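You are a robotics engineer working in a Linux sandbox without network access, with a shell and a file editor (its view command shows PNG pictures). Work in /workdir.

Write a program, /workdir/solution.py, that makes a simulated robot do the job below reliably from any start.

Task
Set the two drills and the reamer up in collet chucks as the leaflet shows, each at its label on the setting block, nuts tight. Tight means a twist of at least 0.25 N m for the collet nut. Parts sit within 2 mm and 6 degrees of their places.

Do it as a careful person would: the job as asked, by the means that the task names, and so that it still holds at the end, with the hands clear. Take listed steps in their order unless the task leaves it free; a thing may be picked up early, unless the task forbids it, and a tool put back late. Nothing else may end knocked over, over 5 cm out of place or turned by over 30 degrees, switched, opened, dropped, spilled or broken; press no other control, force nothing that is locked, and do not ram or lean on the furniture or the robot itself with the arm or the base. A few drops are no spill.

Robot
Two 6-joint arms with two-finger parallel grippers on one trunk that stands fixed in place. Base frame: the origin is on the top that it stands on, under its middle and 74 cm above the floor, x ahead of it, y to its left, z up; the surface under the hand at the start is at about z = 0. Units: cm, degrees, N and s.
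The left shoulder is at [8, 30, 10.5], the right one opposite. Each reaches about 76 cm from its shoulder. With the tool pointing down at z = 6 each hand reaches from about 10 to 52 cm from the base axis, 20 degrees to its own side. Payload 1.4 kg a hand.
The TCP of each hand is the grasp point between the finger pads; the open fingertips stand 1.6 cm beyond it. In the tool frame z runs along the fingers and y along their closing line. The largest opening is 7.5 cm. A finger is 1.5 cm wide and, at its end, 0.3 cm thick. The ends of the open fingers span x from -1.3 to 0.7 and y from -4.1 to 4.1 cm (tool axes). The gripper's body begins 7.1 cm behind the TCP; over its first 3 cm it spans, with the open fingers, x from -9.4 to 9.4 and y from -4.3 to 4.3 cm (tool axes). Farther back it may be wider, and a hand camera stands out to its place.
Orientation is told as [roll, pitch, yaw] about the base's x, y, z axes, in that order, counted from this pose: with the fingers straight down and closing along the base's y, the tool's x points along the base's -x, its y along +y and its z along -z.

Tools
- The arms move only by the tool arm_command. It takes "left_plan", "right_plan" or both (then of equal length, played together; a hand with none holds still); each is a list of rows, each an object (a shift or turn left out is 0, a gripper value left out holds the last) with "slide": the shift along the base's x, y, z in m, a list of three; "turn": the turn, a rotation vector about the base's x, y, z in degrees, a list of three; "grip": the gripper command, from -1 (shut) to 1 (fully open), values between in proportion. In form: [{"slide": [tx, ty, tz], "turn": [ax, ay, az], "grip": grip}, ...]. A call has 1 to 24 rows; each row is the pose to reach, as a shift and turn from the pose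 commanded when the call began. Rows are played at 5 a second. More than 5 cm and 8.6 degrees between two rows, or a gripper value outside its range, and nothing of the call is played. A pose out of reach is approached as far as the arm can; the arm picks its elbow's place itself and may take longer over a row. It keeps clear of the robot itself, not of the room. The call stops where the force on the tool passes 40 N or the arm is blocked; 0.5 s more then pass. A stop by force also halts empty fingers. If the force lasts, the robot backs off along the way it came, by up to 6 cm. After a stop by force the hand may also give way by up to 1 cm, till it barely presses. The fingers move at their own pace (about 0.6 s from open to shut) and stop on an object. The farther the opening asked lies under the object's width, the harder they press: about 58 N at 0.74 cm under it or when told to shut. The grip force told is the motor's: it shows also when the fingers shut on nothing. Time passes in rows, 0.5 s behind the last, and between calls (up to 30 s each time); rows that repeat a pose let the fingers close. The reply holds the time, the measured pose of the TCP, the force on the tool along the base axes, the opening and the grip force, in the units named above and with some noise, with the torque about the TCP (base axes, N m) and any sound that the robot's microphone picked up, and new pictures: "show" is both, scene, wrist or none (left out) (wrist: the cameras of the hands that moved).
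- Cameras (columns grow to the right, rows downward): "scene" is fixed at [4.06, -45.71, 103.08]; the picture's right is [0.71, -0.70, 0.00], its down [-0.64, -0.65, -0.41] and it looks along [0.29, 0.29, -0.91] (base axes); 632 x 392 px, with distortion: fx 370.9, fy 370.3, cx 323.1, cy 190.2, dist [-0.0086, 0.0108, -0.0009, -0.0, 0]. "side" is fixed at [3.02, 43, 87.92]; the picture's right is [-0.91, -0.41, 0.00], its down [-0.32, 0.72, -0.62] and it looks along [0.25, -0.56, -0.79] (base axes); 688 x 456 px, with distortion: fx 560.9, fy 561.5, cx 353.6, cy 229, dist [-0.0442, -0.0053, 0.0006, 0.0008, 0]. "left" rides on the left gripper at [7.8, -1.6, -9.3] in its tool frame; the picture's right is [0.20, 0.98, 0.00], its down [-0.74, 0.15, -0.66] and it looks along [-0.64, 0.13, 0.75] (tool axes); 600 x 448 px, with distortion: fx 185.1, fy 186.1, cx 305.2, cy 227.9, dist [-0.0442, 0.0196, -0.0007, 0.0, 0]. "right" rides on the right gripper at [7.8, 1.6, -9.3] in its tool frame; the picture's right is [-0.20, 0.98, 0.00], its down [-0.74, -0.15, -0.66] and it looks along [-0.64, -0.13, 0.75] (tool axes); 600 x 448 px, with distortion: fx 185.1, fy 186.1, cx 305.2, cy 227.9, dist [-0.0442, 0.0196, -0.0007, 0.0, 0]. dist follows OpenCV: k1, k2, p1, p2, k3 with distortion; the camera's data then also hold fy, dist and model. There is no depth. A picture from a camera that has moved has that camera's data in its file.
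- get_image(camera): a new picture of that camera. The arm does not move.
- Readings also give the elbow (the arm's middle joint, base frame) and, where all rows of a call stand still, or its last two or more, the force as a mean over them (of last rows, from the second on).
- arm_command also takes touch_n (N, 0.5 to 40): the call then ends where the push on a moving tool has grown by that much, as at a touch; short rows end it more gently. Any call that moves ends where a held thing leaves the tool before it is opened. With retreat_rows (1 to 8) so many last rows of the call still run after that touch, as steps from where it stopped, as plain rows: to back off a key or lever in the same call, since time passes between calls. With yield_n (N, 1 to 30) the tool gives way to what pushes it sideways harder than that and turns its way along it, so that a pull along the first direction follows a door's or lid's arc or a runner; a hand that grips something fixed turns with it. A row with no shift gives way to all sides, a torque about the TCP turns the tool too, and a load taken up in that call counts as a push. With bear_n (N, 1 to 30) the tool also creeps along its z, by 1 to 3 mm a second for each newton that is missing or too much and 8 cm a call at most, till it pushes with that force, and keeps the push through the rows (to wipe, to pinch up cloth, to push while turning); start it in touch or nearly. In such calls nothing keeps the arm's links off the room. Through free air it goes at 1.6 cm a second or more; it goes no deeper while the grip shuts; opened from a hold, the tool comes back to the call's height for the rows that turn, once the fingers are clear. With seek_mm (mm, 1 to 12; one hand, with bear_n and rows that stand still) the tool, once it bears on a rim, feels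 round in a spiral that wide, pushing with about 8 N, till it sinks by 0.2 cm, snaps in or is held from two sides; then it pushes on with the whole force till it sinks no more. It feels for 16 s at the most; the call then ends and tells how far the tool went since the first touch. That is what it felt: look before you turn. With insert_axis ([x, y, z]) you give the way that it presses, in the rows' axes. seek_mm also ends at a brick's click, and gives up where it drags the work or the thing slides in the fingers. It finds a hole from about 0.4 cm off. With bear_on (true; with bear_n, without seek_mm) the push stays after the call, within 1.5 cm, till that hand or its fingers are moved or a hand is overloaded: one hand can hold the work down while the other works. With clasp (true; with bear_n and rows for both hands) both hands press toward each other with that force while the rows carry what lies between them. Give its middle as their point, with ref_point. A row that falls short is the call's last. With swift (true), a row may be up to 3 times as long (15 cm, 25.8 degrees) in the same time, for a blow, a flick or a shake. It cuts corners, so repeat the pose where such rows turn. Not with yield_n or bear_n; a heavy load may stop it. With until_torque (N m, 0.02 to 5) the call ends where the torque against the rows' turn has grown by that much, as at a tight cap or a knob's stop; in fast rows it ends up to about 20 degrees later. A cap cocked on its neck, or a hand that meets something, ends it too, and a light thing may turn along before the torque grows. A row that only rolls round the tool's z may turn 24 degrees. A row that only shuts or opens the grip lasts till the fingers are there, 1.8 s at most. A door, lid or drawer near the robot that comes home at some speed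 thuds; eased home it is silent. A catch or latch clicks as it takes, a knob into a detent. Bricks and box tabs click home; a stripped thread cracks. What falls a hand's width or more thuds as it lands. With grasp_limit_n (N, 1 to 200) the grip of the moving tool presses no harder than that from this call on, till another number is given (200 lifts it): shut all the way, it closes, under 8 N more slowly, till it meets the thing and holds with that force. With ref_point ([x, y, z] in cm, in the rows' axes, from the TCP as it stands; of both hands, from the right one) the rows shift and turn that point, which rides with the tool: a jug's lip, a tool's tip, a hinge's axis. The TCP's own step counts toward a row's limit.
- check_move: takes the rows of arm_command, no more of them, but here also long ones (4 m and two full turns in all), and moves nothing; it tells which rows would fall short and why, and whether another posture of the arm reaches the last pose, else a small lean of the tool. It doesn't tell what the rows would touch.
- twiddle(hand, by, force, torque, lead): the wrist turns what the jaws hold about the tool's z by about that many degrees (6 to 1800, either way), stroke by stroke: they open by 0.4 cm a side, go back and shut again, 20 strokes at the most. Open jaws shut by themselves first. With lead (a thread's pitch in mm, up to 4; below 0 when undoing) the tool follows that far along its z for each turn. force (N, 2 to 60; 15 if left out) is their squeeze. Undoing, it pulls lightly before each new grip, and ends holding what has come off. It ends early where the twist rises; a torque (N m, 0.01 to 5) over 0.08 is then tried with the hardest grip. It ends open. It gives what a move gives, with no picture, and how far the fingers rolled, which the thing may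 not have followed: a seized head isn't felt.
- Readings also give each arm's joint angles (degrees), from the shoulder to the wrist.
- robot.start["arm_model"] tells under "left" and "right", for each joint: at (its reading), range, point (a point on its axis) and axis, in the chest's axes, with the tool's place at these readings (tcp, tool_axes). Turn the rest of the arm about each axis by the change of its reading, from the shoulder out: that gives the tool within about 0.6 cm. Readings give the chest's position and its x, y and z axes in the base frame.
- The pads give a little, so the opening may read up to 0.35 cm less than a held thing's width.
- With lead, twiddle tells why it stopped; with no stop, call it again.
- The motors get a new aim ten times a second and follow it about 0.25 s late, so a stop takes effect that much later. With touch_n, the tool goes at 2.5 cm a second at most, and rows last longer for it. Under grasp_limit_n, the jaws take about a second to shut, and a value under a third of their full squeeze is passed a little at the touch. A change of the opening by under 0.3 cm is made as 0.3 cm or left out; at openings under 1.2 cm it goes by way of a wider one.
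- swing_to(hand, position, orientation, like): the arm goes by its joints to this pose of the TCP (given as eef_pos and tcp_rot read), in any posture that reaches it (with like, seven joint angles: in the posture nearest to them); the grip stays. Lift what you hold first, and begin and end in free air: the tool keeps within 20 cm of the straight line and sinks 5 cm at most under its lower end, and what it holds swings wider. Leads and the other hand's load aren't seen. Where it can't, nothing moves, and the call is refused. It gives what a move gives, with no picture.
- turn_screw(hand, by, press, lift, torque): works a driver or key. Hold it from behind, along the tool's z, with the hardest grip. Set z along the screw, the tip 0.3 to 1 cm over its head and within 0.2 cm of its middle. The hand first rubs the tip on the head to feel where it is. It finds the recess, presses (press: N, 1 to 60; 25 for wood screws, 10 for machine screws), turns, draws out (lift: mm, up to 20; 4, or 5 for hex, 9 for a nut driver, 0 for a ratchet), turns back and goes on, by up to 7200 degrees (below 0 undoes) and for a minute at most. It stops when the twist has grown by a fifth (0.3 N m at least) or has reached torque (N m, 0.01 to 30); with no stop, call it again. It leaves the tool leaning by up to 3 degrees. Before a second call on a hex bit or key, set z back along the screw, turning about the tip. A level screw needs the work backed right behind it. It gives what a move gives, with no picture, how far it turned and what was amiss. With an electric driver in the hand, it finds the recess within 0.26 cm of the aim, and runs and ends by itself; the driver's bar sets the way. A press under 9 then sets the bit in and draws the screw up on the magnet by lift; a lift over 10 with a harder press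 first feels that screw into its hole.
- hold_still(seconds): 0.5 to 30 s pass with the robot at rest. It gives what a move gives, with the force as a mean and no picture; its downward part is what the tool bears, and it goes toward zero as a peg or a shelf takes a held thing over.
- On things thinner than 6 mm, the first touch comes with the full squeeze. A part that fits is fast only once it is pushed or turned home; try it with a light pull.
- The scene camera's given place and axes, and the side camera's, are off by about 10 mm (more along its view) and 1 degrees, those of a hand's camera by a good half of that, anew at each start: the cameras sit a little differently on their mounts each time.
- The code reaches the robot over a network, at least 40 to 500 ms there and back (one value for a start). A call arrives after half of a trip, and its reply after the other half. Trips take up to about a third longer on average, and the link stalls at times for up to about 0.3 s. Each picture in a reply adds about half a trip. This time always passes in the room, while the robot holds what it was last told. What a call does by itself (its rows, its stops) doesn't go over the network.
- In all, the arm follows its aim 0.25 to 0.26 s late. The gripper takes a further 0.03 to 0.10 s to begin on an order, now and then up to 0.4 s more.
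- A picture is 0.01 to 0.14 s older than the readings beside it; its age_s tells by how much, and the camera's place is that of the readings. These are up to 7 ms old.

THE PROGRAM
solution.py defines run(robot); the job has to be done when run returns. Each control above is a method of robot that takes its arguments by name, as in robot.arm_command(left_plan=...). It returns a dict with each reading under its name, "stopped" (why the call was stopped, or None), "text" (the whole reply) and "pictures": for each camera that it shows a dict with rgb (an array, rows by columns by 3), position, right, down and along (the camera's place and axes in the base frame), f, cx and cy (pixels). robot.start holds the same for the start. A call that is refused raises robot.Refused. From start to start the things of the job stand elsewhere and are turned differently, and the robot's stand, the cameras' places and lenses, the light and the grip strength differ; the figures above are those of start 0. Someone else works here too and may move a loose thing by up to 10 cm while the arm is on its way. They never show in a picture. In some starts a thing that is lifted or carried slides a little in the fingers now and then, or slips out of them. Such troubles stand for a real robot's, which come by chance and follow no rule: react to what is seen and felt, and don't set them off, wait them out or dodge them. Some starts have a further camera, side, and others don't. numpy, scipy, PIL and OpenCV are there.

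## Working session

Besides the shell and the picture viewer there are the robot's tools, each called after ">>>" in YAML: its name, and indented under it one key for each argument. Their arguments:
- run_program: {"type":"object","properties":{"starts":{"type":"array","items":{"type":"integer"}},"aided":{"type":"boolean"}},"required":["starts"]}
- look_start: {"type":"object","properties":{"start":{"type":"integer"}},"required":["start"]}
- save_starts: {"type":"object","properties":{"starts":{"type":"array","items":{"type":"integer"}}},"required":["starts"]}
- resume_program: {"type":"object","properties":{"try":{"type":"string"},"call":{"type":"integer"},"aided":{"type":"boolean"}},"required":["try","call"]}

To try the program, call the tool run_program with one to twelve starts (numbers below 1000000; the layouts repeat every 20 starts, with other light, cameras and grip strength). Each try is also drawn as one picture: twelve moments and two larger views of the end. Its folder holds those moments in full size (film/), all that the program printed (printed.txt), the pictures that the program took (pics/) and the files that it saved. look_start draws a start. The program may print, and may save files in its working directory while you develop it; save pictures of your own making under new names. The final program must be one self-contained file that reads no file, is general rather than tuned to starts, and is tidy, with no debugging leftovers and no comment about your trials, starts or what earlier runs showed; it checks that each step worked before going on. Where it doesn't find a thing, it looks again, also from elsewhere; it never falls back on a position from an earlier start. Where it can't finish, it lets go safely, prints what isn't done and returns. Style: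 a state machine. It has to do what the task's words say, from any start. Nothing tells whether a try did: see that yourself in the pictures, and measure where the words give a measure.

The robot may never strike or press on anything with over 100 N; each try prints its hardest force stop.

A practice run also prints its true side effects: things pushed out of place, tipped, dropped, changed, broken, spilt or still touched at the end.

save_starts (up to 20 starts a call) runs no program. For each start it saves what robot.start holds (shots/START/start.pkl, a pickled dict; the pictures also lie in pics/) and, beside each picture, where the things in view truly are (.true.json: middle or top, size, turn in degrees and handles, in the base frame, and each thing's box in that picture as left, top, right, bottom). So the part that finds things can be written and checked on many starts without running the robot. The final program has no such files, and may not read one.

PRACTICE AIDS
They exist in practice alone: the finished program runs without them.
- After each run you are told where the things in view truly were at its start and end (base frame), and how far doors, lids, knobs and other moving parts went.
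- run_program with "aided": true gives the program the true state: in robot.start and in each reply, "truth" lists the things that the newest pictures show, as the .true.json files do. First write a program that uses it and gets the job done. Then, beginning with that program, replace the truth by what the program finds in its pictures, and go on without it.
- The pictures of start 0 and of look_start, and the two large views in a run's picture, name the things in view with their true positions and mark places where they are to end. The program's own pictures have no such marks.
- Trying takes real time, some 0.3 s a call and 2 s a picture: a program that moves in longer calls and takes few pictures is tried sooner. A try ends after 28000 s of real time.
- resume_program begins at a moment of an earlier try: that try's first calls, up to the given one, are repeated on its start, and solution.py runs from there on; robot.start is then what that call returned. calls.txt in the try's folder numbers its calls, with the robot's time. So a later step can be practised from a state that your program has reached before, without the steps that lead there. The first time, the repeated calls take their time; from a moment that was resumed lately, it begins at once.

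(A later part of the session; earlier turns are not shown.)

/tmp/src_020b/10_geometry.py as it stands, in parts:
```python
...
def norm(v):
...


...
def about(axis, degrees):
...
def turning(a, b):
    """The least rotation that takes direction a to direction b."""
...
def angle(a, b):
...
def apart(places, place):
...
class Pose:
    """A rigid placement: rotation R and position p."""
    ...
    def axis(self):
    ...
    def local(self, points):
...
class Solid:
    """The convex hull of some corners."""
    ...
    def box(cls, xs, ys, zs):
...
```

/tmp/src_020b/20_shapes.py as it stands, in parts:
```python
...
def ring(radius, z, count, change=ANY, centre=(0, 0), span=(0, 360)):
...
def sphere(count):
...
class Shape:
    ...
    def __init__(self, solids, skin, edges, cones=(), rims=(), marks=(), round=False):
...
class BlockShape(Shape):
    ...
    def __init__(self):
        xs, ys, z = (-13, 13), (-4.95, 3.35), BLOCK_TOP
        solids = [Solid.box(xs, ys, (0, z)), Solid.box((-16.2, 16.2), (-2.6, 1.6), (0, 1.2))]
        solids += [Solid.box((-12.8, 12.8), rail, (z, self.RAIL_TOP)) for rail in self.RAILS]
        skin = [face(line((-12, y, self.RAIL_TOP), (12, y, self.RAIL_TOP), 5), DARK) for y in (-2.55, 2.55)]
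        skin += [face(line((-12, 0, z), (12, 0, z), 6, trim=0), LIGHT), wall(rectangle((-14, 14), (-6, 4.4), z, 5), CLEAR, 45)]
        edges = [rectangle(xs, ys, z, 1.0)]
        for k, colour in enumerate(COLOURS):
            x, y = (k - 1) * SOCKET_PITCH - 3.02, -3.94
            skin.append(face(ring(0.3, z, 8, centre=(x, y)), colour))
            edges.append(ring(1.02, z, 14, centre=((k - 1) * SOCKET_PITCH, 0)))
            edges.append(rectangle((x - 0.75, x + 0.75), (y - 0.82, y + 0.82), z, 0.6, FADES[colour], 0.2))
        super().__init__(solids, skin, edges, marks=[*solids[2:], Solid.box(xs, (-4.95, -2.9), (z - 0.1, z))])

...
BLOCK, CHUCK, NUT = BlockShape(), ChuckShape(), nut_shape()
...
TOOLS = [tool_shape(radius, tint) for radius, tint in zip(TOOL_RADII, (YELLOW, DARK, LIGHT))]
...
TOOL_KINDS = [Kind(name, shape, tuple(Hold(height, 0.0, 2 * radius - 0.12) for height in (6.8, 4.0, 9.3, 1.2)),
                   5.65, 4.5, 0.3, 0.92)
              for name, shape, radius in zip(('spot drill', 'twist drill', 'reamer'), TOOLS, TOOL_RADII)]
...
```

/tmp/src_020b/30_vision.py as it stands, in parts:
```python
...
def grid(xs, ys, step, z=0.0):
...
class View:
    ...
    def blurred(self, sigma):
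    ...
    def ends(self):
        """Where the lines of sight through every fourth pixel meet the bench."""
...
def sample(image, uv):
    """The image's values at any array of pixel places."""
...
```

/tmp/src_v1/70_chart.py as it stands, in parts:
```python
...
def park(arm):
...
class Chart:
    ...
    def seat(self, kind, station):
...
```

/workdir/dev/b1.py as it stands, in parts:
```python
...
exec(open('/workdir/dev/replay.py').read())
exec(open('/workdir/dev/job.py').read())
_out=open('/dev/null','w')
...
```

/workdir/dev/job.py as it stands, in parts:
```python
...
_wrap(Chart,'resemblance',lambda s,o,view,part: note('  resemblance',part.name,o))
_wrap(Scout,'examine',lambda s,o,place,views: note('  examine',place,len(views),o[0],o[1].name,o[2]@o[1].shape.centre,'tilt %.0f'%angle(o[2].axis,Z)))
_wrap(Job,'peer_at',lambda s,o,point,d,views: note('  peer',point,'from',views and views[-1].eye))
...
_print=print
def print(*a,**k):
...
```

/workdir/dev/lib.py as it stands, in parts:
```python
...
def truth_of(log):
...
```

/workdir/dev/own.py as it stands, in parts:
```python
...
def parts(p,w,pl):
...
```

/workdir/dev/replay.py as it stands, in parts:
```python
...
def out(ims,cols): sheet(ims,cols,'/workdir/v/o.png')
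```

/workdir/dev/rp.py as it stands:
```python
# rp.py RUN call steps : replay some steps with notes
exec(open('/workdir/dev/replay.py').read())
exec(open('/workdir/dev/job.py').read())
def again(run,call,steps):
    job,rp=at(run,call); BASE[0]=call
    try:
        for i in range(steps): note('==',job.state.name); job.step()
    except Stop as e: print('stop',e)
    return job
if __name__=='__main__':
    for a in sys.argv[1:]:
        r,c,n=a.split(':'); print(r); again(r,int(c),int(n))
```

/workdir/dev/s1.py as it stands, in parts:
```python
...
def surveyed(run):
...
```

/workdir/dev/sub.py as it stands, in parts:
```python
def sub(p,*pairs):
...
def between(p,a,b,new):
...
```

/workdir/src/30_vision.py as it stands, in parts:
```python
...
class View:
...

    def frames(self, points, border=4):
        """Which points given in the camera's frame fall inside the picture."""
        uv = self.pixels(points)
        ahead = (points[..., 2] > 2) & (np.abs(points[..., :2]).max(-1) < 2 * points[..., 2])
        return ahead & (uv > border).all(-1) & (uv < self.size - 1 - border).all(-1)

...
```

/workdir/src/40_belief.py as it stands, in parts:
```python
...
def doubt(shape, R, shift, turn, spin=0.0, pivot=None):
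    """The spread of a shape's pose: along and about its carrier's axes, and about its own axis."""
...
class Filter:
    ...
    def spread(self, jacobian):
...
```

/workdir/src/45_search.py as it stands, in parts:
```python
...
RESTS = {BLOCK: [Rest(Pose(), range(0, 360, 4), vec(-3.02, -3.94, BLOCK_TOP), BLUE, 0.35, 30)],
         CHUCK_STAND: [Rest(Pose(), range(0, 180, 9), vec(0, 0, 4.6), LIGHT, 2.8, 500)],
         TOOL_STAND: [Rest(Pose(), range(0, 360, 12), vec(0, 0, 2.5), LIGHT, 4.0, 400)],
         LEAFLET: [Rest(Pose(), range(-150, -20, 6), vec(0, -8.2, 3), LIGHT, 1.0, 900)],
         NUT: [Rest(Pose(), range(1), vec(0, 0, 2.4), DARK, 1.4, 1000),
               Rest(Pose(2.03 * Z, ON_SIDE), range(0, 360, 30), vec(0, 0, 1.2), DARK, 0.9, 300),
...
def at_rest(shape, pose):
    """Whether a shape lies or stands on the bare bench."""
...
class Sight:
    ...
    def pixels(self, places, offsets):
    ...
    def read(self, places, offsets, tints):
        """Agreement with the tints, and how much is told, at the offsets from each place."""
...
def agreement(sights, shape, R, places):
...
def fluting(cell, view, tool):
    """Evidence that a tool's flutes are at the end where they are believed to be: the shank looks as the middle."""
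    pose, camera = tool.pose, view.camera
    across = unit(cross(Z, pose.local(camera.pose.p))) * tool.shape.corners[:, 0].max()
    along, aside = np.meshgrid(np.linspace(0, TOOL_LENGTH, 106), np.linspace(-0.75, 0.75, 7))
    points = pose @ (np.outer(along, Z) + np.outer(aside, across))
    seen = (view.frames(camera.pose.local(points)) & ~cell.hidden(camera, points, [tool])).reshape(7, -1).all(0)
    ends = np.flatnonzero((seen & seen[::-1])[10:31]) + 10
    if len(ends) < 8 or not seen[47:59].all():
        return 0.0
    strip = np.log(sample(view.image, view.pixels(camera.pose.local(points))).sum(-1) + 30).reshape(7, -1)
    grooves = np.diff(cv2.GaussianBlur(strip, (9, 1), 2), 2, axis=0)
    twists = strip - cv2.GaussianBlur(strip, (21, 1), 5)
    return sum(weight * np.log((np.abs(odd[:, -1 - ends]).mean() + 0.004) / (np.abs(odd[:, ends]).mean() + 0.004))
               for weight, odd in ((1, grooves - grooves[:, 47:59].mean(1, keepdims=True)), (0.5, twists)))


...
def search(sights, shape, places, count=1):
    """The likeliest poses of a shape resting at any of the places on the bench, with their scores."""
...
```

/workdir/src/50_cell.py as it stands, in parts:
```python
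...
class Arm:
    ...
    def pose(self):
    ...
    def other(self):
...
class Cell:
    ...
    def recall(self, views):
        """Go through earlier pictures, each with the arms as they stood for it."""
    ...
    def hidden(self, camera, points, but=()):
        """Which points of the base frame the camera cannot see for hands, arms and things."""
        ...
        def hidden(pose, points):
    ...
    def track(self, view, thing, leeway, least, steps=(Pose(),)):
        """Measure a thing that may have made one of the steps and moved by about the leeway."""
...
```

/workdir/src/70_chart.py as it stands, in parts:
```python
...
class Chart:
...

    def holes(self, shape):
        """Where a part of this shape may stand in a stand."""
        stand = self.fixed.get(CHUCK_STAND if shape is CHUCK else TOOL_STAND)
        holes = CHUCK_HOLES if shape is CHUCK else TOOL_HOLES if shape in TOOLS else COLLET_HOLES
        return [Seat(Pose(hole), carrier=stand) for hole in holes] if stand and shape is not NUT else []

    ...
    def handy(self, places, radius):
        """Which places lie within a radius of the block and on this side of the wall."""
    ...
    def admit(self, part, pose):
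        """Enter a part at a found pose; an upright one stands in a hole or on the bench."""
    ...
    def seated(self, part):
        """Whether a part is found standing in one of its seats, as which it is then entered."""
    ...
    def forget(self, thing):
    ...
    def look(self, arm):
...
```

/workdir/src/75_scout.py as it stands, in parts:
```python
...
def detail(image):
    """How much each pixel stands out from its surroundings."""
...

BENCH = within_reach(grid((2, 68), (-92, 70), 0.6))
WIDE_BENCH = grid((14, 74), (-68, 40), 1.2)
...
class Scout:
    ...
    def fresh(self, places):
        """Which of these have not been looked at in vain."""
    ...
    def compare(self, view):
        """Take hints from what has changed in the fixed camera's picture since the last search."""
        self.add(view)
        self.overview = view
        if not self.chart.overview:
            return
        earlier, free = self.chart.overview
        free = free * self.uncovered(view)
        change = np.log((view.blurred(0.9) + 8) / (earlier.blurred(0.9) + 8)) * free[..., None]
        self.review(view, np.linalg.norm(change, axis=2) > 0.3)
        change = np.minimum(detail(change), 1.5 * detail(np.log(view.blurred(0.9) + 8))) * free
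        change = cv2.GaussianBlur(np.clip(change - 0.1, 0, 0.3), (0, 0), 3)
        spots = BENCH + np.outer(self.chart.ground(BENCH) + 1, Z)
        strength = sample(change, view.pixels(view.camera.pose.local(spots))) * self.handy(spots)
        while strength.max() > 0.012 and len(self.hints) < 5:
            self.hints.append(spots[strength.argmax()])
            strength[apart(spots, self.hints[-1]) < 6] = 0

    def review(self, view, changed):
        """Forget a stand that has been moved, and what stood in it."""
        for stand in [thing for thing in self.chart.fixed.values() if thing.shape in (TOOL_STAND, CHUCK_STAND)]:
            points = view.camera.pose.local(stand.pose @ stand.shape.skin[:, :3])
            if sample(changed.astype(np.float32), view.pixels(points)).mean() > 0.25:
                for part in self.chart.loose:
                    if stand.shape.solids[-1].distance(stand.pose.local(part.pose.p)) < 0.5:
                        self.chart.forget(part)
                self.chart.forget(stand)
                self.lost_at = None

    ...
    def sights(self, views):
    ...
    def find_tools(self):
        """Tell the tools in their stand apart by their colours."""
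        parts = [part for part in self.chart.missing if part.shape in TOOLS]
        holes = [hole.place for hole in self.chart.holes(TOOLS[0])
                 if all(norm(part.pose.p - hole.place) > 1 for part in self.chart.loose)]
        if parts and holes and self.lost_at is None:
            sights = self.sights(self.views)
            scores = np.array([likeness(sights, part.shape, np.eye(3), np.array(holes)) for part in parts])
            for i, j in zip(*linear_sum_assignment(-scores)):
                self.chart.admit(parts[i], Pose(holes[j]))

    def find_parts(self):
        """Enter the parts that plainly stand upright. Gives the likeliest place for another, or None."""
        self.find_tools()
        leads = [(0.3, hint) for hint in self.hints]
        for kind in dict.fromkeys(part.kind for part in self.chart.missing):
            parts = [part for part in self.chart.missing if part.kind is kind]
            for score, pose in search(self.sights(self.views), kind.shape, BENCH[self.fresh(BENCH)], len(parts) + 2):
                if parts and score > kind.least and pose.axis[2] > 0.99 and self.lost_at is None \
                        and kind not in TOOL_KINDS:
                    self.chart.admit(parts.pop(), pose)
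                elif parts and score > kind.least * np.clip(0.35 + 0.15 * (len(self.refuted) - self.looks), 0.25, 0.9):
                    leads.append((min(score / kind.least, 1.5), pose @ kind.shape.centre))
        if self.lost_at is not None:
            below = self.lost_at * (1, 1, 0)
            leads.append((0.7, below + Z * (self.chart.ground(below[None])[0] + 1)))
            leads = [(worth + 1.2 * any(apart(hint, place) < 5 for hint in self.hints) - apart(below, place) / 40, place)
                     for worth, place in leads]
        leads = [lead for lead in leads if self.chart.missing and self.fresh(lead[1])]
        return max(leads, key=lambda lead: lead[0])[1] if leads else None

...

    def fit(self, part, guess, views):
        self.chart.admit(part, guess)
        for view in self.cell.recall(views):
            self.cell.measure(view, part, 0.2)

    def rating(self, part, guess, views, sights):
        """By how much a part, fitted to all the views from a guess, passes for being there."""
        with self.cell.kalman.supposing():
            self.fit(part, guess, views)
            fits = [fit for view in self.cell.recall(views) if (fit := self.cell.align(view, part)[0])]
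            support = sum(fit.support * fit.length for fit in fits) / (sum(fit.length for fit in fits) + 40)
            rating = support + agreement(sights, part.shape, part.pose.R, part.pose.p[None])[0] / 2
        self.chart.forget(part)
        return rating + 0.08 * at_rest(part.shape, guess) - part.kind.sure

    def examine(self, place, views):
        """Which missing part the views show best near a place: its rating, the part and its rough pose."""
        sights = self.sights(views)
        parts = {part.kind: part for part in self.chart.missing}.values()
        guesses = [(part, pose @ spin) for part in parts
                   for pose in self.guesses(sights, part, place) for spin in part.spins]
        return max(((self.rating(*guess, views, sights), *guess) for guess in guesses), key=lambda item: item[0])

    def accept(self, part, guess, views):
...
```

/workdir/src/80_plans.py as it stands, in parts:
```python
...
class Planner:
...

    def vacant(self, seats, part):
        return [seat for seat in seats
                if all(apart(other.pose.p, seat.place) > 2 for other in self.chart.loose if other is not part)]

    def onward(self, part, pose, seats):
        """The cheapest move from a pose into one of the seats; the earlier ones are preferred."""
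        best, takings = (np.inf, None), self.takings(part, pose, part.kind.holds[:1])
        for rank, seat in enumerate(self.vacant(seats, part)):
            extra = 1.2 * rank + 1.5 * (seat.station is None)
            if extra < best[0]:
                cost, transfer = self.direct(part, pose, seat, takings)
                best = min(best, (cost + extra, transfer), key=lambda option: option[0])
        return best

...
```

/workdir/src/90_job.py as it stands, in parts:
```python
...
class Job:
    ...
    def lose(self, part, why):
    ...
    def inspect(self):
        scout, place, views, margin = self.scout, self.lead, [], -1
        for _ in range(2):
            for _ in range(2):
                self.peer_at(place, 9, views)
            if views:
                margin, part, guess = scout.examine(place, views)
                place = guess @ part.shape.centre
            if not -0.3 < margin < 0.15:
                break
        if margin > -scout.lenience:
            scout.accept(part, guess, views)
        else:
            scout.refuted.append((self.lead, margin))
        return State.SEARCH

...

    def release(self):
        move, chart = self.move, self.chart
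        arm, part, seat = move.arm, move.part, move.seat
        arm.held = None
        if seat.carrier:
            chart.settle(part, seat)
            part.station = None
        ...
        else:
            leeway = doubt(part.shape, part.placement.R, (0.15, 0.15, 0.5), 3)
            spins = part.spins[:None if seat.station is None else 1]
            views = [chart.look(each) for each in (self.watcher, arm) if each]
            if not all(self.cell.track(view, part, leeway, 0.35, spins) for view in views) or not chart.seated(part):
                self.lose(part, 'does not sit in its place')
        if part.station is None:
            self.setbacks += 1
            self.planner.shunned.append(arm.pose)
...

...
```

```bash
cd /workdir; cat > dev/s6.py <<'E'
exec(open('/workdir/dev/s1.py').read().split("if __name__")[0])
_out=open('/dev/null','w')
def specks(sc, view, spots):
    free = 1 - view.spread(sc.cell.hidden(view.camera, view.ends()), 9)
    odd = cv2.GaussianBlur(np.clip(detail(np.log(view.blurred(0.9) + 8)) - 0.1, 0, 0.3) * free, (0, 0), 3)
    def at(points): return sample(odd, view.pixels(view.camera.pose.local(points)))
    return at(spots) - np.max([at(spots + way) for way in ring(6.5, 0, 16)[:, :3]], 0), odd
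ims=[]
for run in sys.argv[1:]:
    job,rp=surveyed(run); sc=job.scout; sc.find_parts(); job.chart.forget(job.chart.parts[4])
    T=truth_of(rp.L[:10]); B=BENCH[sc.fresh(BENCH)]+Z*1.5
    for view in job.cell.recall([sc.overview]): v,odd=specks(sc,view,B)
    row=[]
    for i in range(5):
        j=v.argmax(); t=min(T,key=lambda t:apart(np.array(t['centre']),B[j])); d=apart(np.array(t['centre']),B[j])
        row.append('%.3f %s'%(v[j],t['name'][:12]+'%.0f'%d if d<8 else '(%d,%d)'%tuple(B[j,:2]))); v[apart(B,B[j])<5]=-9
    print(run,[p.name for p in job.chart.missing],' | '.join(row),flush=True)
E
(python3 dev/s6.py 022_start112 022_start111 022_start123 021_start105 021_start109 021_start110 020_start100 > /tmp/a.txt &  python3 dev/s6.py 021_start120 021_start133 020_start122 020_start107 020_start115 020_start117 > /tmp/b.txt; wait); cat /tmp/a.txt /tmp/b.txt
```

```text
022_start112 ['small collet'] 0.146 collet nut4 | 0.120 small collet3 | 0.091 (12,31) | 0.091 (52,-60) | 0.085 (62,-51)
022_start111 ['small collet'] 0.186 small collet8 | 0.090 (51,-60) | 0.089 (50,2) | 0.080 (59,5) | 0.061 (66,8)
022_start123 ['chuck', 'small collet', 'nut'] 0.197 collet chuck1 | 0.162 collet nut1 | 0.130 (17,-72) | 0.116 chuck stand7 | 0.105 (52,-71)
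021_start105 ['chuck', 'small collet', 'medium collet', 'nut'] 0.205 collet chuck2 | 0.195 medium colle1 | 0.169 collet nut3 | 0.114 (48,-65) | 0.079 (36,-3)
021_start109 ['small collet', 'nut'] 0.196 collet nut1 | 0.151 small collet1 | 0.128 (48,-65) | 0.063 chuck stand6 | 0.058 (50,-41)
021_start110 ['small collet'] 0.163 small collet1 | 0.108 (53,-59) | 0.057 (51,-5) | 0.054 (50,-23) | 0.053 (51,-14)
020_start100 ['chuck', 'chuck', 'small collet'] 0.143 collet chuck1 | 0.130 collet chuck2 | 0.129 small collet0 | 0.090 (52,-60) | 0.080 (53,-29)
021_start120 ['chuck', 'chuck', 'small collet', 'nut'] 0.202 collet chuck2 | 0.188 collet nut1 | 0.171 collet chuck2 | 0.122 (21,-66) | 0.081 (53,-60)
021_start133 ['chuck', 'small collet'] 0.207 collet chuck1 | 0.104 (52,-60) | 0.072 spot drill5 | 0.045 collet chuck6 | 0.044 reamer5
020_start122 ['small collet', 'nut'] 0.206 collet nut2 | 0.080 small collet2 | 0.073 (45,17) | 0.060 collet chuck7 | 0.043 collet chuck6
020_start107 ['chuck', 'small collet'] 0.186 collet chuck1 | 0.101 small collet1 | 0.083 (53,-70) | 0.053 (52,-57) | 0.038 (51,5)
020_start115 ['chuck', 'small collet'] 0.199 collet chuck1 | 0.076 small collet1 | 0.072 (35,-31) | 0.048 (63,15) | 0.047 medium colle2
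020_start117 ['large collet', 'small collet'] 0.167 small collet6 | 0.092 (47,-60) | 0.075 collet chuck5 | 0.060 (13,32) | 0.058 (18,-17)
```

```bash
cd /workdir; cat > /tmp/e.py <<'E'
exec(open('/workdir/dev/sub.py').read())
between('75_scout.py','    def find_parts(self):','    def fit(self','''    def oddity(self, places):
        """The place that stands out most from the bare bench in the fixed camera's picture, and by how much."""
        spots = places + 1.5 * Z
        for view in self.cell.recall([self.overview]):
            free = 1 - view.spread(self.cell.hidden(view.camera, view.ends()), 9)
            odd = blotches(detail(np.log(view.blurred(0.9) + 8)) * free)
            at, *around = (view.values(odd, spots + way) for way in (0, *ring(6.5, 0, 16)[:, :3]))
        strength = 5 * (at - np.max(around, 0))
        return strength.max(), spots[strength.argmax()]

    def find_parts(self):
        """Enter the parts that plainly stand upright. Gives the likeliest place for another, or None."""
        self.find_tools()
        places, leads = BENCH[self.fresh(BENCH)], []
        for kind in dict.fromkeys(part.kind for part in self.chart.missing):
            parts = [part for part in self.chart.missing if part.kind is kind]
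            for score, pose in search(self.sights(self.views), kind.shape, places, len(parts) + 2):
                if parts and score > kind.least and pose.axis[2] > 0.99 and self.lost_at is None \\
                        and kind not in TOOL_KINDS:
                    self.chart.admit(parts.pop(), pose)
                elif parts:
                    leads.append((min(score / kind.least, 1.5), pose @ kind.shape.centre))
        least = np.clip(0.35 + 0.15 * (len(self.refuted) - self.looks), 0.25, 0.9)
        leads = [lead for lead in (*leads, self.oddity(places)) if lead[0] > least] + [(0.3, hint) for hint in self.hints]
        if self.lost_at is not None:
            below = self.lost_at * (1, 1, 0)
            leads.append((0.7, below + Z * (self.chart.ground(below[None])[0] + 1)))
            leads = [(worth + 1.2 * any(apart(hint, place) < 5 for hint in self.hints) - apart(below, place) / 40, place)
                     for worth, place in leads]
        leads = [lead for lead in leads if self.chart.missing and self.fresh(lead[1])]
        return max(leads, key=lambda lead: lead[0])[1] if leads else None

    def resting(self, shape, place):
        """For each way that a shape can be turned, the places near a spot where it would stay so."""
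        ground = self.chart.ground(grid((-12, 12), (-12, 12), 0.25) + place).reshape(97, 97)
        props = cv2.dilate(ground, np.ones((5, 5)))
        shifts = grid((-3.6, 3.6), (-3.6, 3.6), 0.3)
        points = np.vstack([shape.corners, shape.cloud[::len(shape.cloud) // 80 + 1]]) - shape.centre
        turns = [about(Z, yaw) @ rest.pose.R for rest in RESTS[shape]
                 for yaw in range(0, rest.yaws.stop, max(rest.yaws.step // 2, 1))]
        ways = [way for way in sphere(1500) if 0 < way[2] < 0.9] if shape in TOOLS else sphere(300)
        for i, R in enumerate(turns + [turning(Z, way) for way in ways if ground[16:-16, 16:-16].any()]):
            cloud, places = points @ R.T, place * (1, 1, 0) + shifts - R @ shape.centre
            cells = tuple(np.rint((shifts[:, None, :2] + cloud[:, :2] + 12) / 0.25).astype(int).T[::-1])
            needed, level, under = ground[cells].T - cloud[:, 2], -cloud[:, 2].min(), props[cells].T
            if i < len(turns):
                yield R, places[(needed > level + 0.3).mean(1) < 0.2] + level * Z
            touching = needed.max(1)[:, None] + cloud[:, 2] - under < 0.12
            borne = (touching @ (cloud @ ring(1, 0, 8)[:, :3].T > -0.35)).all(1) & (touching * under).any(1)
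            yield R, (places + np.outer(needed.max(1), Z))[borne]

    def guesses(self, sights, part, place):
        """The likeliest poses of a part near a place: at rest on something, propped up, or in a hole."""
        shape, found, chosen = part.shape, [], []
        for R, places in self.resting(shape, place):
            if len(places):
                scores = agreement(sights, shape, R, places)
                pose = Pose(places[scores.argmax()], R)
                found.append((scores.max() + 0.1 * at_rest(shape, pose), pose))
        for _, pose in sorted(found, key=lambda item: -item[0]):
            alike = [other for other in chosen if abs(other.axis[2] - pose.axis[2]) < 0.2]
            if len(chosen) < 7 and len(alike) < 3 and all(angle(pose.axis, other.axis) > 14 for other in alike):
                chosen.append(pose)
        berths = self.chart.vacant(self.chart.berths(part.kind), part)
        return chosen + [Pose(berth.place) for berth in berths if apart(berth.place, place) < 5]

''')
sub('75_scout.py',("""            rating = support + agreement(sights, part.shape, part.pose.R, part.pose.p[None])[0] / 2
        self.chart.forget(part)
        return rating + 0.08 * at_rest(part.shape, guess) - part.kind.sure
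""","""            rating = support + agreement(sights, part.shape, part.pose.R, part.pose.p[None])[0] / 2
            needed = STANDING_TOOL if part.shape in TOOLS and part.carrier else part.kind.sure
        self.chart.forget(part)
        return rating + 0.08 * at_rest(part.shape, guess) - needed
"""),
("""        return max(((self.rating(*guess, views, sights), *guess) for guess in guesses), key=lambda item: item[0])
""","""        rated = [(self.rating(*guess, views, sights), *guess) for guess in guesses]
        return max(rated, key=lambda item: item[0], default=(-1, None, None))
"""),
("""        change = np.minimum(detail(change), 1.5 * detail(np.log(view.blurred(0.9) + 8))) * free
        change = cv2.GaussianBlur(np.clip(change - 0.1, 0, 0.3), (0, 0), 3)
""","""        change = blotches(np.minimum(detail(change), 1.5 * detail(np.log(view.blurred(0.9) + 8))) * free)
"""),
("strength = sample(change, view.pixels(view.camera.pose.local(spots))) * self.handy(spots)","strength = view.values(change, spots) * self.handy(spots)"),
("""            points = view.camera.pose.local(stand.pose @ stand.shape.skin[:, :3])
            if sample(changed.astype(np.float32), view.pixels(points)).mean() > 0.25:""",
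"""            if view.values(changed.astype(np.float32), stand.pose @ stand.shape.skin[:, :3]).mean() > 0.25:"""),
("""BENCH = within_reach""",'''def blotches(details):
    return cv2.GaussianBlur(np.clip(details - 0.1, 0, 0.3), (0, 0), 3)


STANDING_TOOL = 0.48    # the support from which a tool is taken to stand in a known hole
BENCH = within_reach'''),
("""        holes = [hole.place for hole in self.chart.holes(TOOLS[0])
                 if all(norm(part.pose.p - hole.place) > 1 for part in self.chart.loose)]
""","""        holes = [hole.place for hole in self.chart.vacant(self.chart.holes(TOOLS[0]))]
"""))
sub('30_vision.py',("""    def frames(self, points""",'''    def values(self, image, points):
        """What an image laid over this picture holds at points of the base frame."""
        return sample(image, self.pixels(self.camera.pose.local(points)))

    def frames(self, points'''))
sub('45_search.py',("strip = np.log(sample(view.image, view.pixels(camera.pose.local(points))).sum(-1) + 30)","strip = np.log(view.values(view.image, points).sum(-1) + 30)"))
sub('80_plans.py',("""    def vacant(self, seats, part):
        return [seat for seat in seats
                if all(apart(other.pose.p, seat.place) > 2 for other in self.chart.loose if other is not part)]

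""",""),("self.vacant(","self.chart.vacant("))
sub('80_plans.py',("others = self.chart.vacant(","others = chart.vacant("))
sub('70_chart.py',("""    def holes(self, shape):""","""    def vacant(self, seats, but=None):
        return [seat for seat in seats
                if all(apart(part.pose.p, seat.place) > 2 for part in self.loose if part is not but)]

    def holes(self, shape):"""))
sub('90_job.py',("""                margin, part, guess = scout.examine(place, views)
                place = guess @ part.shape.centre
            if not -0.3 < margin < 0.15:
                break
""","""                margin, part, guess = scout.examine(place, views)
            if not -0.3 < margin < 0.15:
                break
            place = guess @ part.shape.centre
"""),
("""        else:
            leeway = doubt(part.shape, part.placement.R, (0.15, 0.15, 0.5), 3)
            spins = part.spins[:None if seat.station is None else 1]
            views = [chart.look(each) for each in (self.watcher, arm) if each]
            if not all(self.cell.track(view, part, leeway, 0.35, spins) for view in views) or not chart.seated(part):
                self.lose(part, 'does not sit in its place')
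""","""        elif not (self.see_seated() and chart.seated(part)):
            self.lose(part, 'does not sit in its place')
"""),
("""    def release(self):""",'''    def see_seated(self):
        """Whether the hand that has let the part go sees it near its seat, and then the one that looks on."""
        arm, part = self.move.arm, self.move.part
        leeway = doubt(part.shape, part.placement.R, (0.15, 0.15, 0.5), 3)
        spins = part.spins[:None if self.move.seat.station is None else 1]
        fits = [self.cell.track(self.chart.look(arm), part, leeway, 0.35, spins)]
        if self.watcher:
            with suppress(Setback):
                park(arm)
            fits.append(self.cell.track(self.chart.look(self.watcher), part, leeway, 0.35, spins))
        return all(fits) and (part.shape not in TOOLS or np.mean([fit.support for fit in fits]) > STANDING_TOOL)

    def release(self):'''))
sub('/workdir/dev/job.py',("o[0],o[1].name,o[2]@o[1].shape.centre,'tilt %.0f'%angle(o[2].axis,Z)))","o[0],*((o[1].name,o[2]@o[1].shape.centre,'tilt %.0f'%angle(o[2].axis,Z)) if o[1] else ())))"))
E
python3 /tmp/e.py; for r in 022_start111 022_start123; do W=130 dev/brief.sh $r 105 150 | grep -n '!!\|examine\|== SEARCH\|== INSP\|accept' | head -12; done
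```

```text
2:[110] == SEARCH t=288
3:[110] == INSPECT t=288
6:[114] examine [30.41 -26.56 12.] 2 -0.41 reamer [27.71 -29.26 5.15] tilt 0
7:[114] == SEARCH t=306
8:[114] == INSPECT t=306
11:[118] examine [32. -30.2 5.83] 2 -0.54 reamer [29. -30.8 5.61] tilt 38
12:[118] == SEARCH t=333
13:[118] == INSPECT t=333
16:[120] examine [36.2 -24.8 1.] 2 -0.19 reamer [32.6 -26.3 7.38] tilt 75
19:[124] examine [32.6 -26.3 7.38] 4 -0.47 reamer [30.2 -24.2 9.48] tilt 31
20:[124] == SEARCH t=374
21:[124] == INSPECT t=374
25:[127] !! release: the reamer does not sit in its place
28:[133] == SEARCH t=346
29:[133] == INSPECT t=346
32:[137] examine [30.86 -36.78 11.98] 2 -0.22 reamer [28.76 -36.18 7.17] tilt 77
35:[142] examine [28.76 -36.18 7.17] 4 -0.46 reamer [29.36 -38.58 5.15] tilt 0
36:[142] == SEARCH t=394
37:[142] == INSPECT t=394
40:[144] examine [31.4 -40.4 5.82] 2 -0.5 reamer [30.5 -41. 6.07] tilt 32
41:[144] == SEARCH t=417
42:[144] == INSPECT t=417
45:[147] examine [32. -23.6 5.82] 2 -0.25 reamer [29.3 -26.3 8.75] tilt 70
```

```bash
cd /workdir; ls runs/022_start111/ck | sort -n | tr '\n' ' ' | cut -c1-400; echo; time python3 dev/rp.py 022_start111:110:1 022_start123:133:1 022_start112:9:1 022_start112:30:1 2>&1 | cut -c1-170
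```

```text
0.pkl 9.pkl 11.pkl 12.pkl 16.pkl 17.pkl 20.pkl 22.pkl 23.pkl 24.pkl 28.pkl 29.pkl 32.pkl 34.pkl 36.pkl 37.pkl 41.pkl 42.pkl 45.pkl 47.pkl 50.pkl 54.pkl 55.pkl 58.pkl 60.pkl 61.pkl 65.pkl 66.pkl 69.pkl 71.pkl 72.pkl 76.pkl 77.pkl 80.pkl 82.pkl 83.pkl 87.pkl 92.pkl 100.pkl 104.pkl 110.pkl 114.pkl 118.pkl 124.pkl 128.pkl 130.pkl 133.pkl 135.pkl 136.pkl 137.pkl 138.pkl 139.pkl 140.pkl 147.pkl 151.pkl 

[-1] !! 022_start111
022_start111
[110] == INSPECT
[111]   peer [ 30.41 -26.56  12.  ] from [ 19.64 -25.23  27.2 ]
[114]   peer [ 30.41 -26.56  12.  ] from [ 19.26 -10.39  19.49]
[114]   examine [ 30.41 -26.56  12.  ] 2 0.13 reamer [ 30.47 -26.57  11.63] tilt 0
[117]   peer [ 30.47 -26.57  11.63] from [ 25.41 -31.49  23.52]
[118]   peer [ 30.47 -26.57  11.63] from [ 34.34 -23.42  22.96]
[118]   examine [ 30.47 -26.57  11.63] 4 0.04 reamer [ 30.48 -26.56  11.63] tilt 0
[118]   accept reamer [ 30.42 -26.56  11.63] yaw -89.6 tilt 0.6 true-est [0.68 0.06 0.07] yaw -45.0 tilt 0 0.0
[118] !! 022_start123
022_start123
[133] == INSPECT
[134]   peer [ 30.86 -36.78  11.98] from [ 19.72 -31.06  27.57]
[137]   peer [ 30.86 -36.78  11.98] from [ 19.77 -20.29  14.4 ]
[137]   examine [ 30.86 -36.78  11.98] 2 0.01 reamer [ 30.88 -36.78  11.65] tilt 0
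[140]   peer [ 30.88 -36.78  11.65] from [ 21.28 -45.85  22.67]
[141] !! stop diverged at 142: get_image vs arm_command
stop diverged at 142: get_image vs arm_command
[141] !! 022_start112
022_start112
[9] == INSPECT
[10]   peer [ 33.09 -31.6    1.13] from [ 24.64 -30.24  24.25]
[11]   peer [ 33.09 -31.6    1.13] from [ 22.34 -47.34  16.98]
[11]   examine [ 33.09 -31.6    1.13] 2 -0.26 small collet [ 35.79 -28.9    1.12] tilt 82
[13]   peer [ 35.79 -28.9    1.12] from [ 42.05 -28.01  24.97]
[14] !! stop diverged at 15: get_image vs arm_command
stop diverged at 15: get_image vs arm_command
[14] !! 022_start112
022_start112
[30] == INSPECT
[31]   peer [ 34.27 -29.02   1.13] from [ 28.9  -35.84  24.12]
[33]   peer [ 34.27 -29.02   1.13] from [ 34.05 -20.39  24.24]
[33]   examine [ 34.27 -29.02   1.13] 2 -0.27 small collet [ 32.17 -26.92   6.17] tilt 71
[34]   peer [ 32.17 -26.92   6.17] from [ 12.24 -36.93  16.94]
[38] !! stop diverged at 39: get_image vs arm_command
stop diverged at 39: get_image vs arm_command
real	0m44.855s
user	0m44.375s
sys	0m0.381s
```

```bash
cd /workdir; cat > /tmp/e.py <<'E'
exec(open('/workdir/dev/sub.py').read())
sub('20_shapes.py',("""        super().__init__(solids, skin, edges, marks=[*solids[2:], Solid.box(xs, (-4.95, -2.9), (z - 0.1, z))])""",
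"""        bolts = [Solid.box((x - 1, x + 1), (-1.5, 0.5), (1.1, 1.2)) for x in (-14.6, 14.6)]
        super().__init__(solids, skin, edges, marks=[*solids[2:], *bolts, Solid.box(xs, (-4.95, -2.9), (z - 0.1, z))])"""))
E
python3 /tmp/e.py; cat > dev/s7.py <<'E'
exec(open('/workdir/dev/s1.py').read().split("if __name__")[0])
_out=open('/dev/null','w')
for run in sys.argv[1:]:
    job,rp=surveyed(run); sc=job.scout; lead=sc.find_parts()
    T=truth_of(rp.L[:10]); t=lead is not None and min(T,key=lambda t:apart(np.array(t['centre']),lead))
    _print(run,[p.name for p in job.chart.missing],lead,t and (t['name'],t['centre']),[(round(s,2),np.round(p.p)) for s,p in search(sc.sights(sc.views),NUT,BENCH,1)],flush=True)
E
(python3 dev/s7.py 022_start112 022_start111 022_start123 021_start105 021_start109 021_start110 020_start100 > /tmp/a.txt &  python3 dev/s7.py 021_start120 021_start133 020_start122 020_start107 020_start115 020_start117 > /tmp/b.txt; wait); cat /tmp/a.txt /tmp/b.txt;  dev/build.sh job.py "LIMIT=lambda job: last()['time']>3000"
```

```text
022_start112 ['small collet'] [23.6 -6.8  1.5] ('collet nut', [20.7, -3.7, 1.3]) [(np.float64(0.82), array([ 35., -33.,   2.]))]
022_start111 [] None False [(np.float64(0.51), array([ 49., -71.,   2.]))]
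022_start123 ['chuck', 'nut'] [25.7   2.77  2.3 ] ('collet chuck', [25.0, 3.0, 2.1]) [(np.float64(0.74), array([10.,  1.,  2.]))]
021_start105 ['chuck', 'medium collet', 'nut'] [23.15  4.57  2.3 ] ('collet chuck', [21.6, 4.9, 2.1]) [(np.float64(0.61), array([17., 19.,  2.]))]
021_start109 ['nut'] [17.93 17.61  2.03] ('collet nut', [16.8, 18.3, 1.3]) [(np.float64(0.81), array([18., 19.,  2.]))]
021_start110 [] None False [(np.float64(0.53), array([ 51., -72.,   2.]))]
020_start100 ['chuck', 'chuck'] [52.41  0.19  2.3 ] ('collet chuck', [52.5, 0.5, 2.4]) [(np.float64(0.48), array([53.,  0.,  0.]))]
021_start120 ['chuck', 'chuck', 'nut'] [38.   -6.52  2.39] ('collet chuck', [37.5, -6.8, 2.4]) [(np.float64(0.8), array([15., -6.,  2.]))]
021_start133 ['chuck'] [53.6  11.02  2.3 ] ('collet chuck', [53.8, 11.2, 2.1]) [(np.float64(0.58), array([53., 11.,  2.]))]
020_start122 ['small collet', 'nut'] [ 9.95 13.4   2.03] ('collet nut', [9.8, 14.1, 1.3]) [(np.float64(0.69), array([10., 15.,  2.]))]
020_start107 ['chuck'] [33.16  6.7   2.3 ] ('collet chuck', [32.7, 6.9, 2.4]) [(np.float64(0.52), array([32.,  7.,  2.]))]
020_start115 ['chuck'] [52.41  9.49  2.3 ] ('collet chuck', [52.2, 9.1, 2.4]) [(np.float64(0.6), array([52., 10.,  2.]))]
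020_start117 ['large collet'] [ 25.27 -47.96   1.13] ('large collet', [25.4, -48.0, 1.1]) [(np.float64(0.52), array([ 45., -72.,   2.]))]
```

```bash
cd /workdir; cat > dev/s8.py <<'E'
exec(open('/workdir/dev/s1.py').read().split("if __name__")[0])
_out=open('/dev/null','w'); ims=[]
for run in sys.argv[1:]:
    job,rp=surveyed(run); sc=job.scout; lead=sc.find_parts()
    for view in job.cell.recall([sc.overview]):
        free = 1 - view.spread(job.cell.hidden(view.camera, view.ends()), 9)
        odd = blotches(detail(np.log(view.blurred(0.9) + 8)) * free)
        im=np.clip(view.image*1.3,0,255)[:,:,::-1]*(0.45+0.55*free[...,None]); im[...,2]+=odd*900
        ims.append(cv2.resize(np.clip(im,0,255).astype(np.uint8),None,fx=1.4,fy=1.4))
out(ims,2)
E
python3 dev/s8.py 022_start112 022_start111
```

```text
(no output)
```

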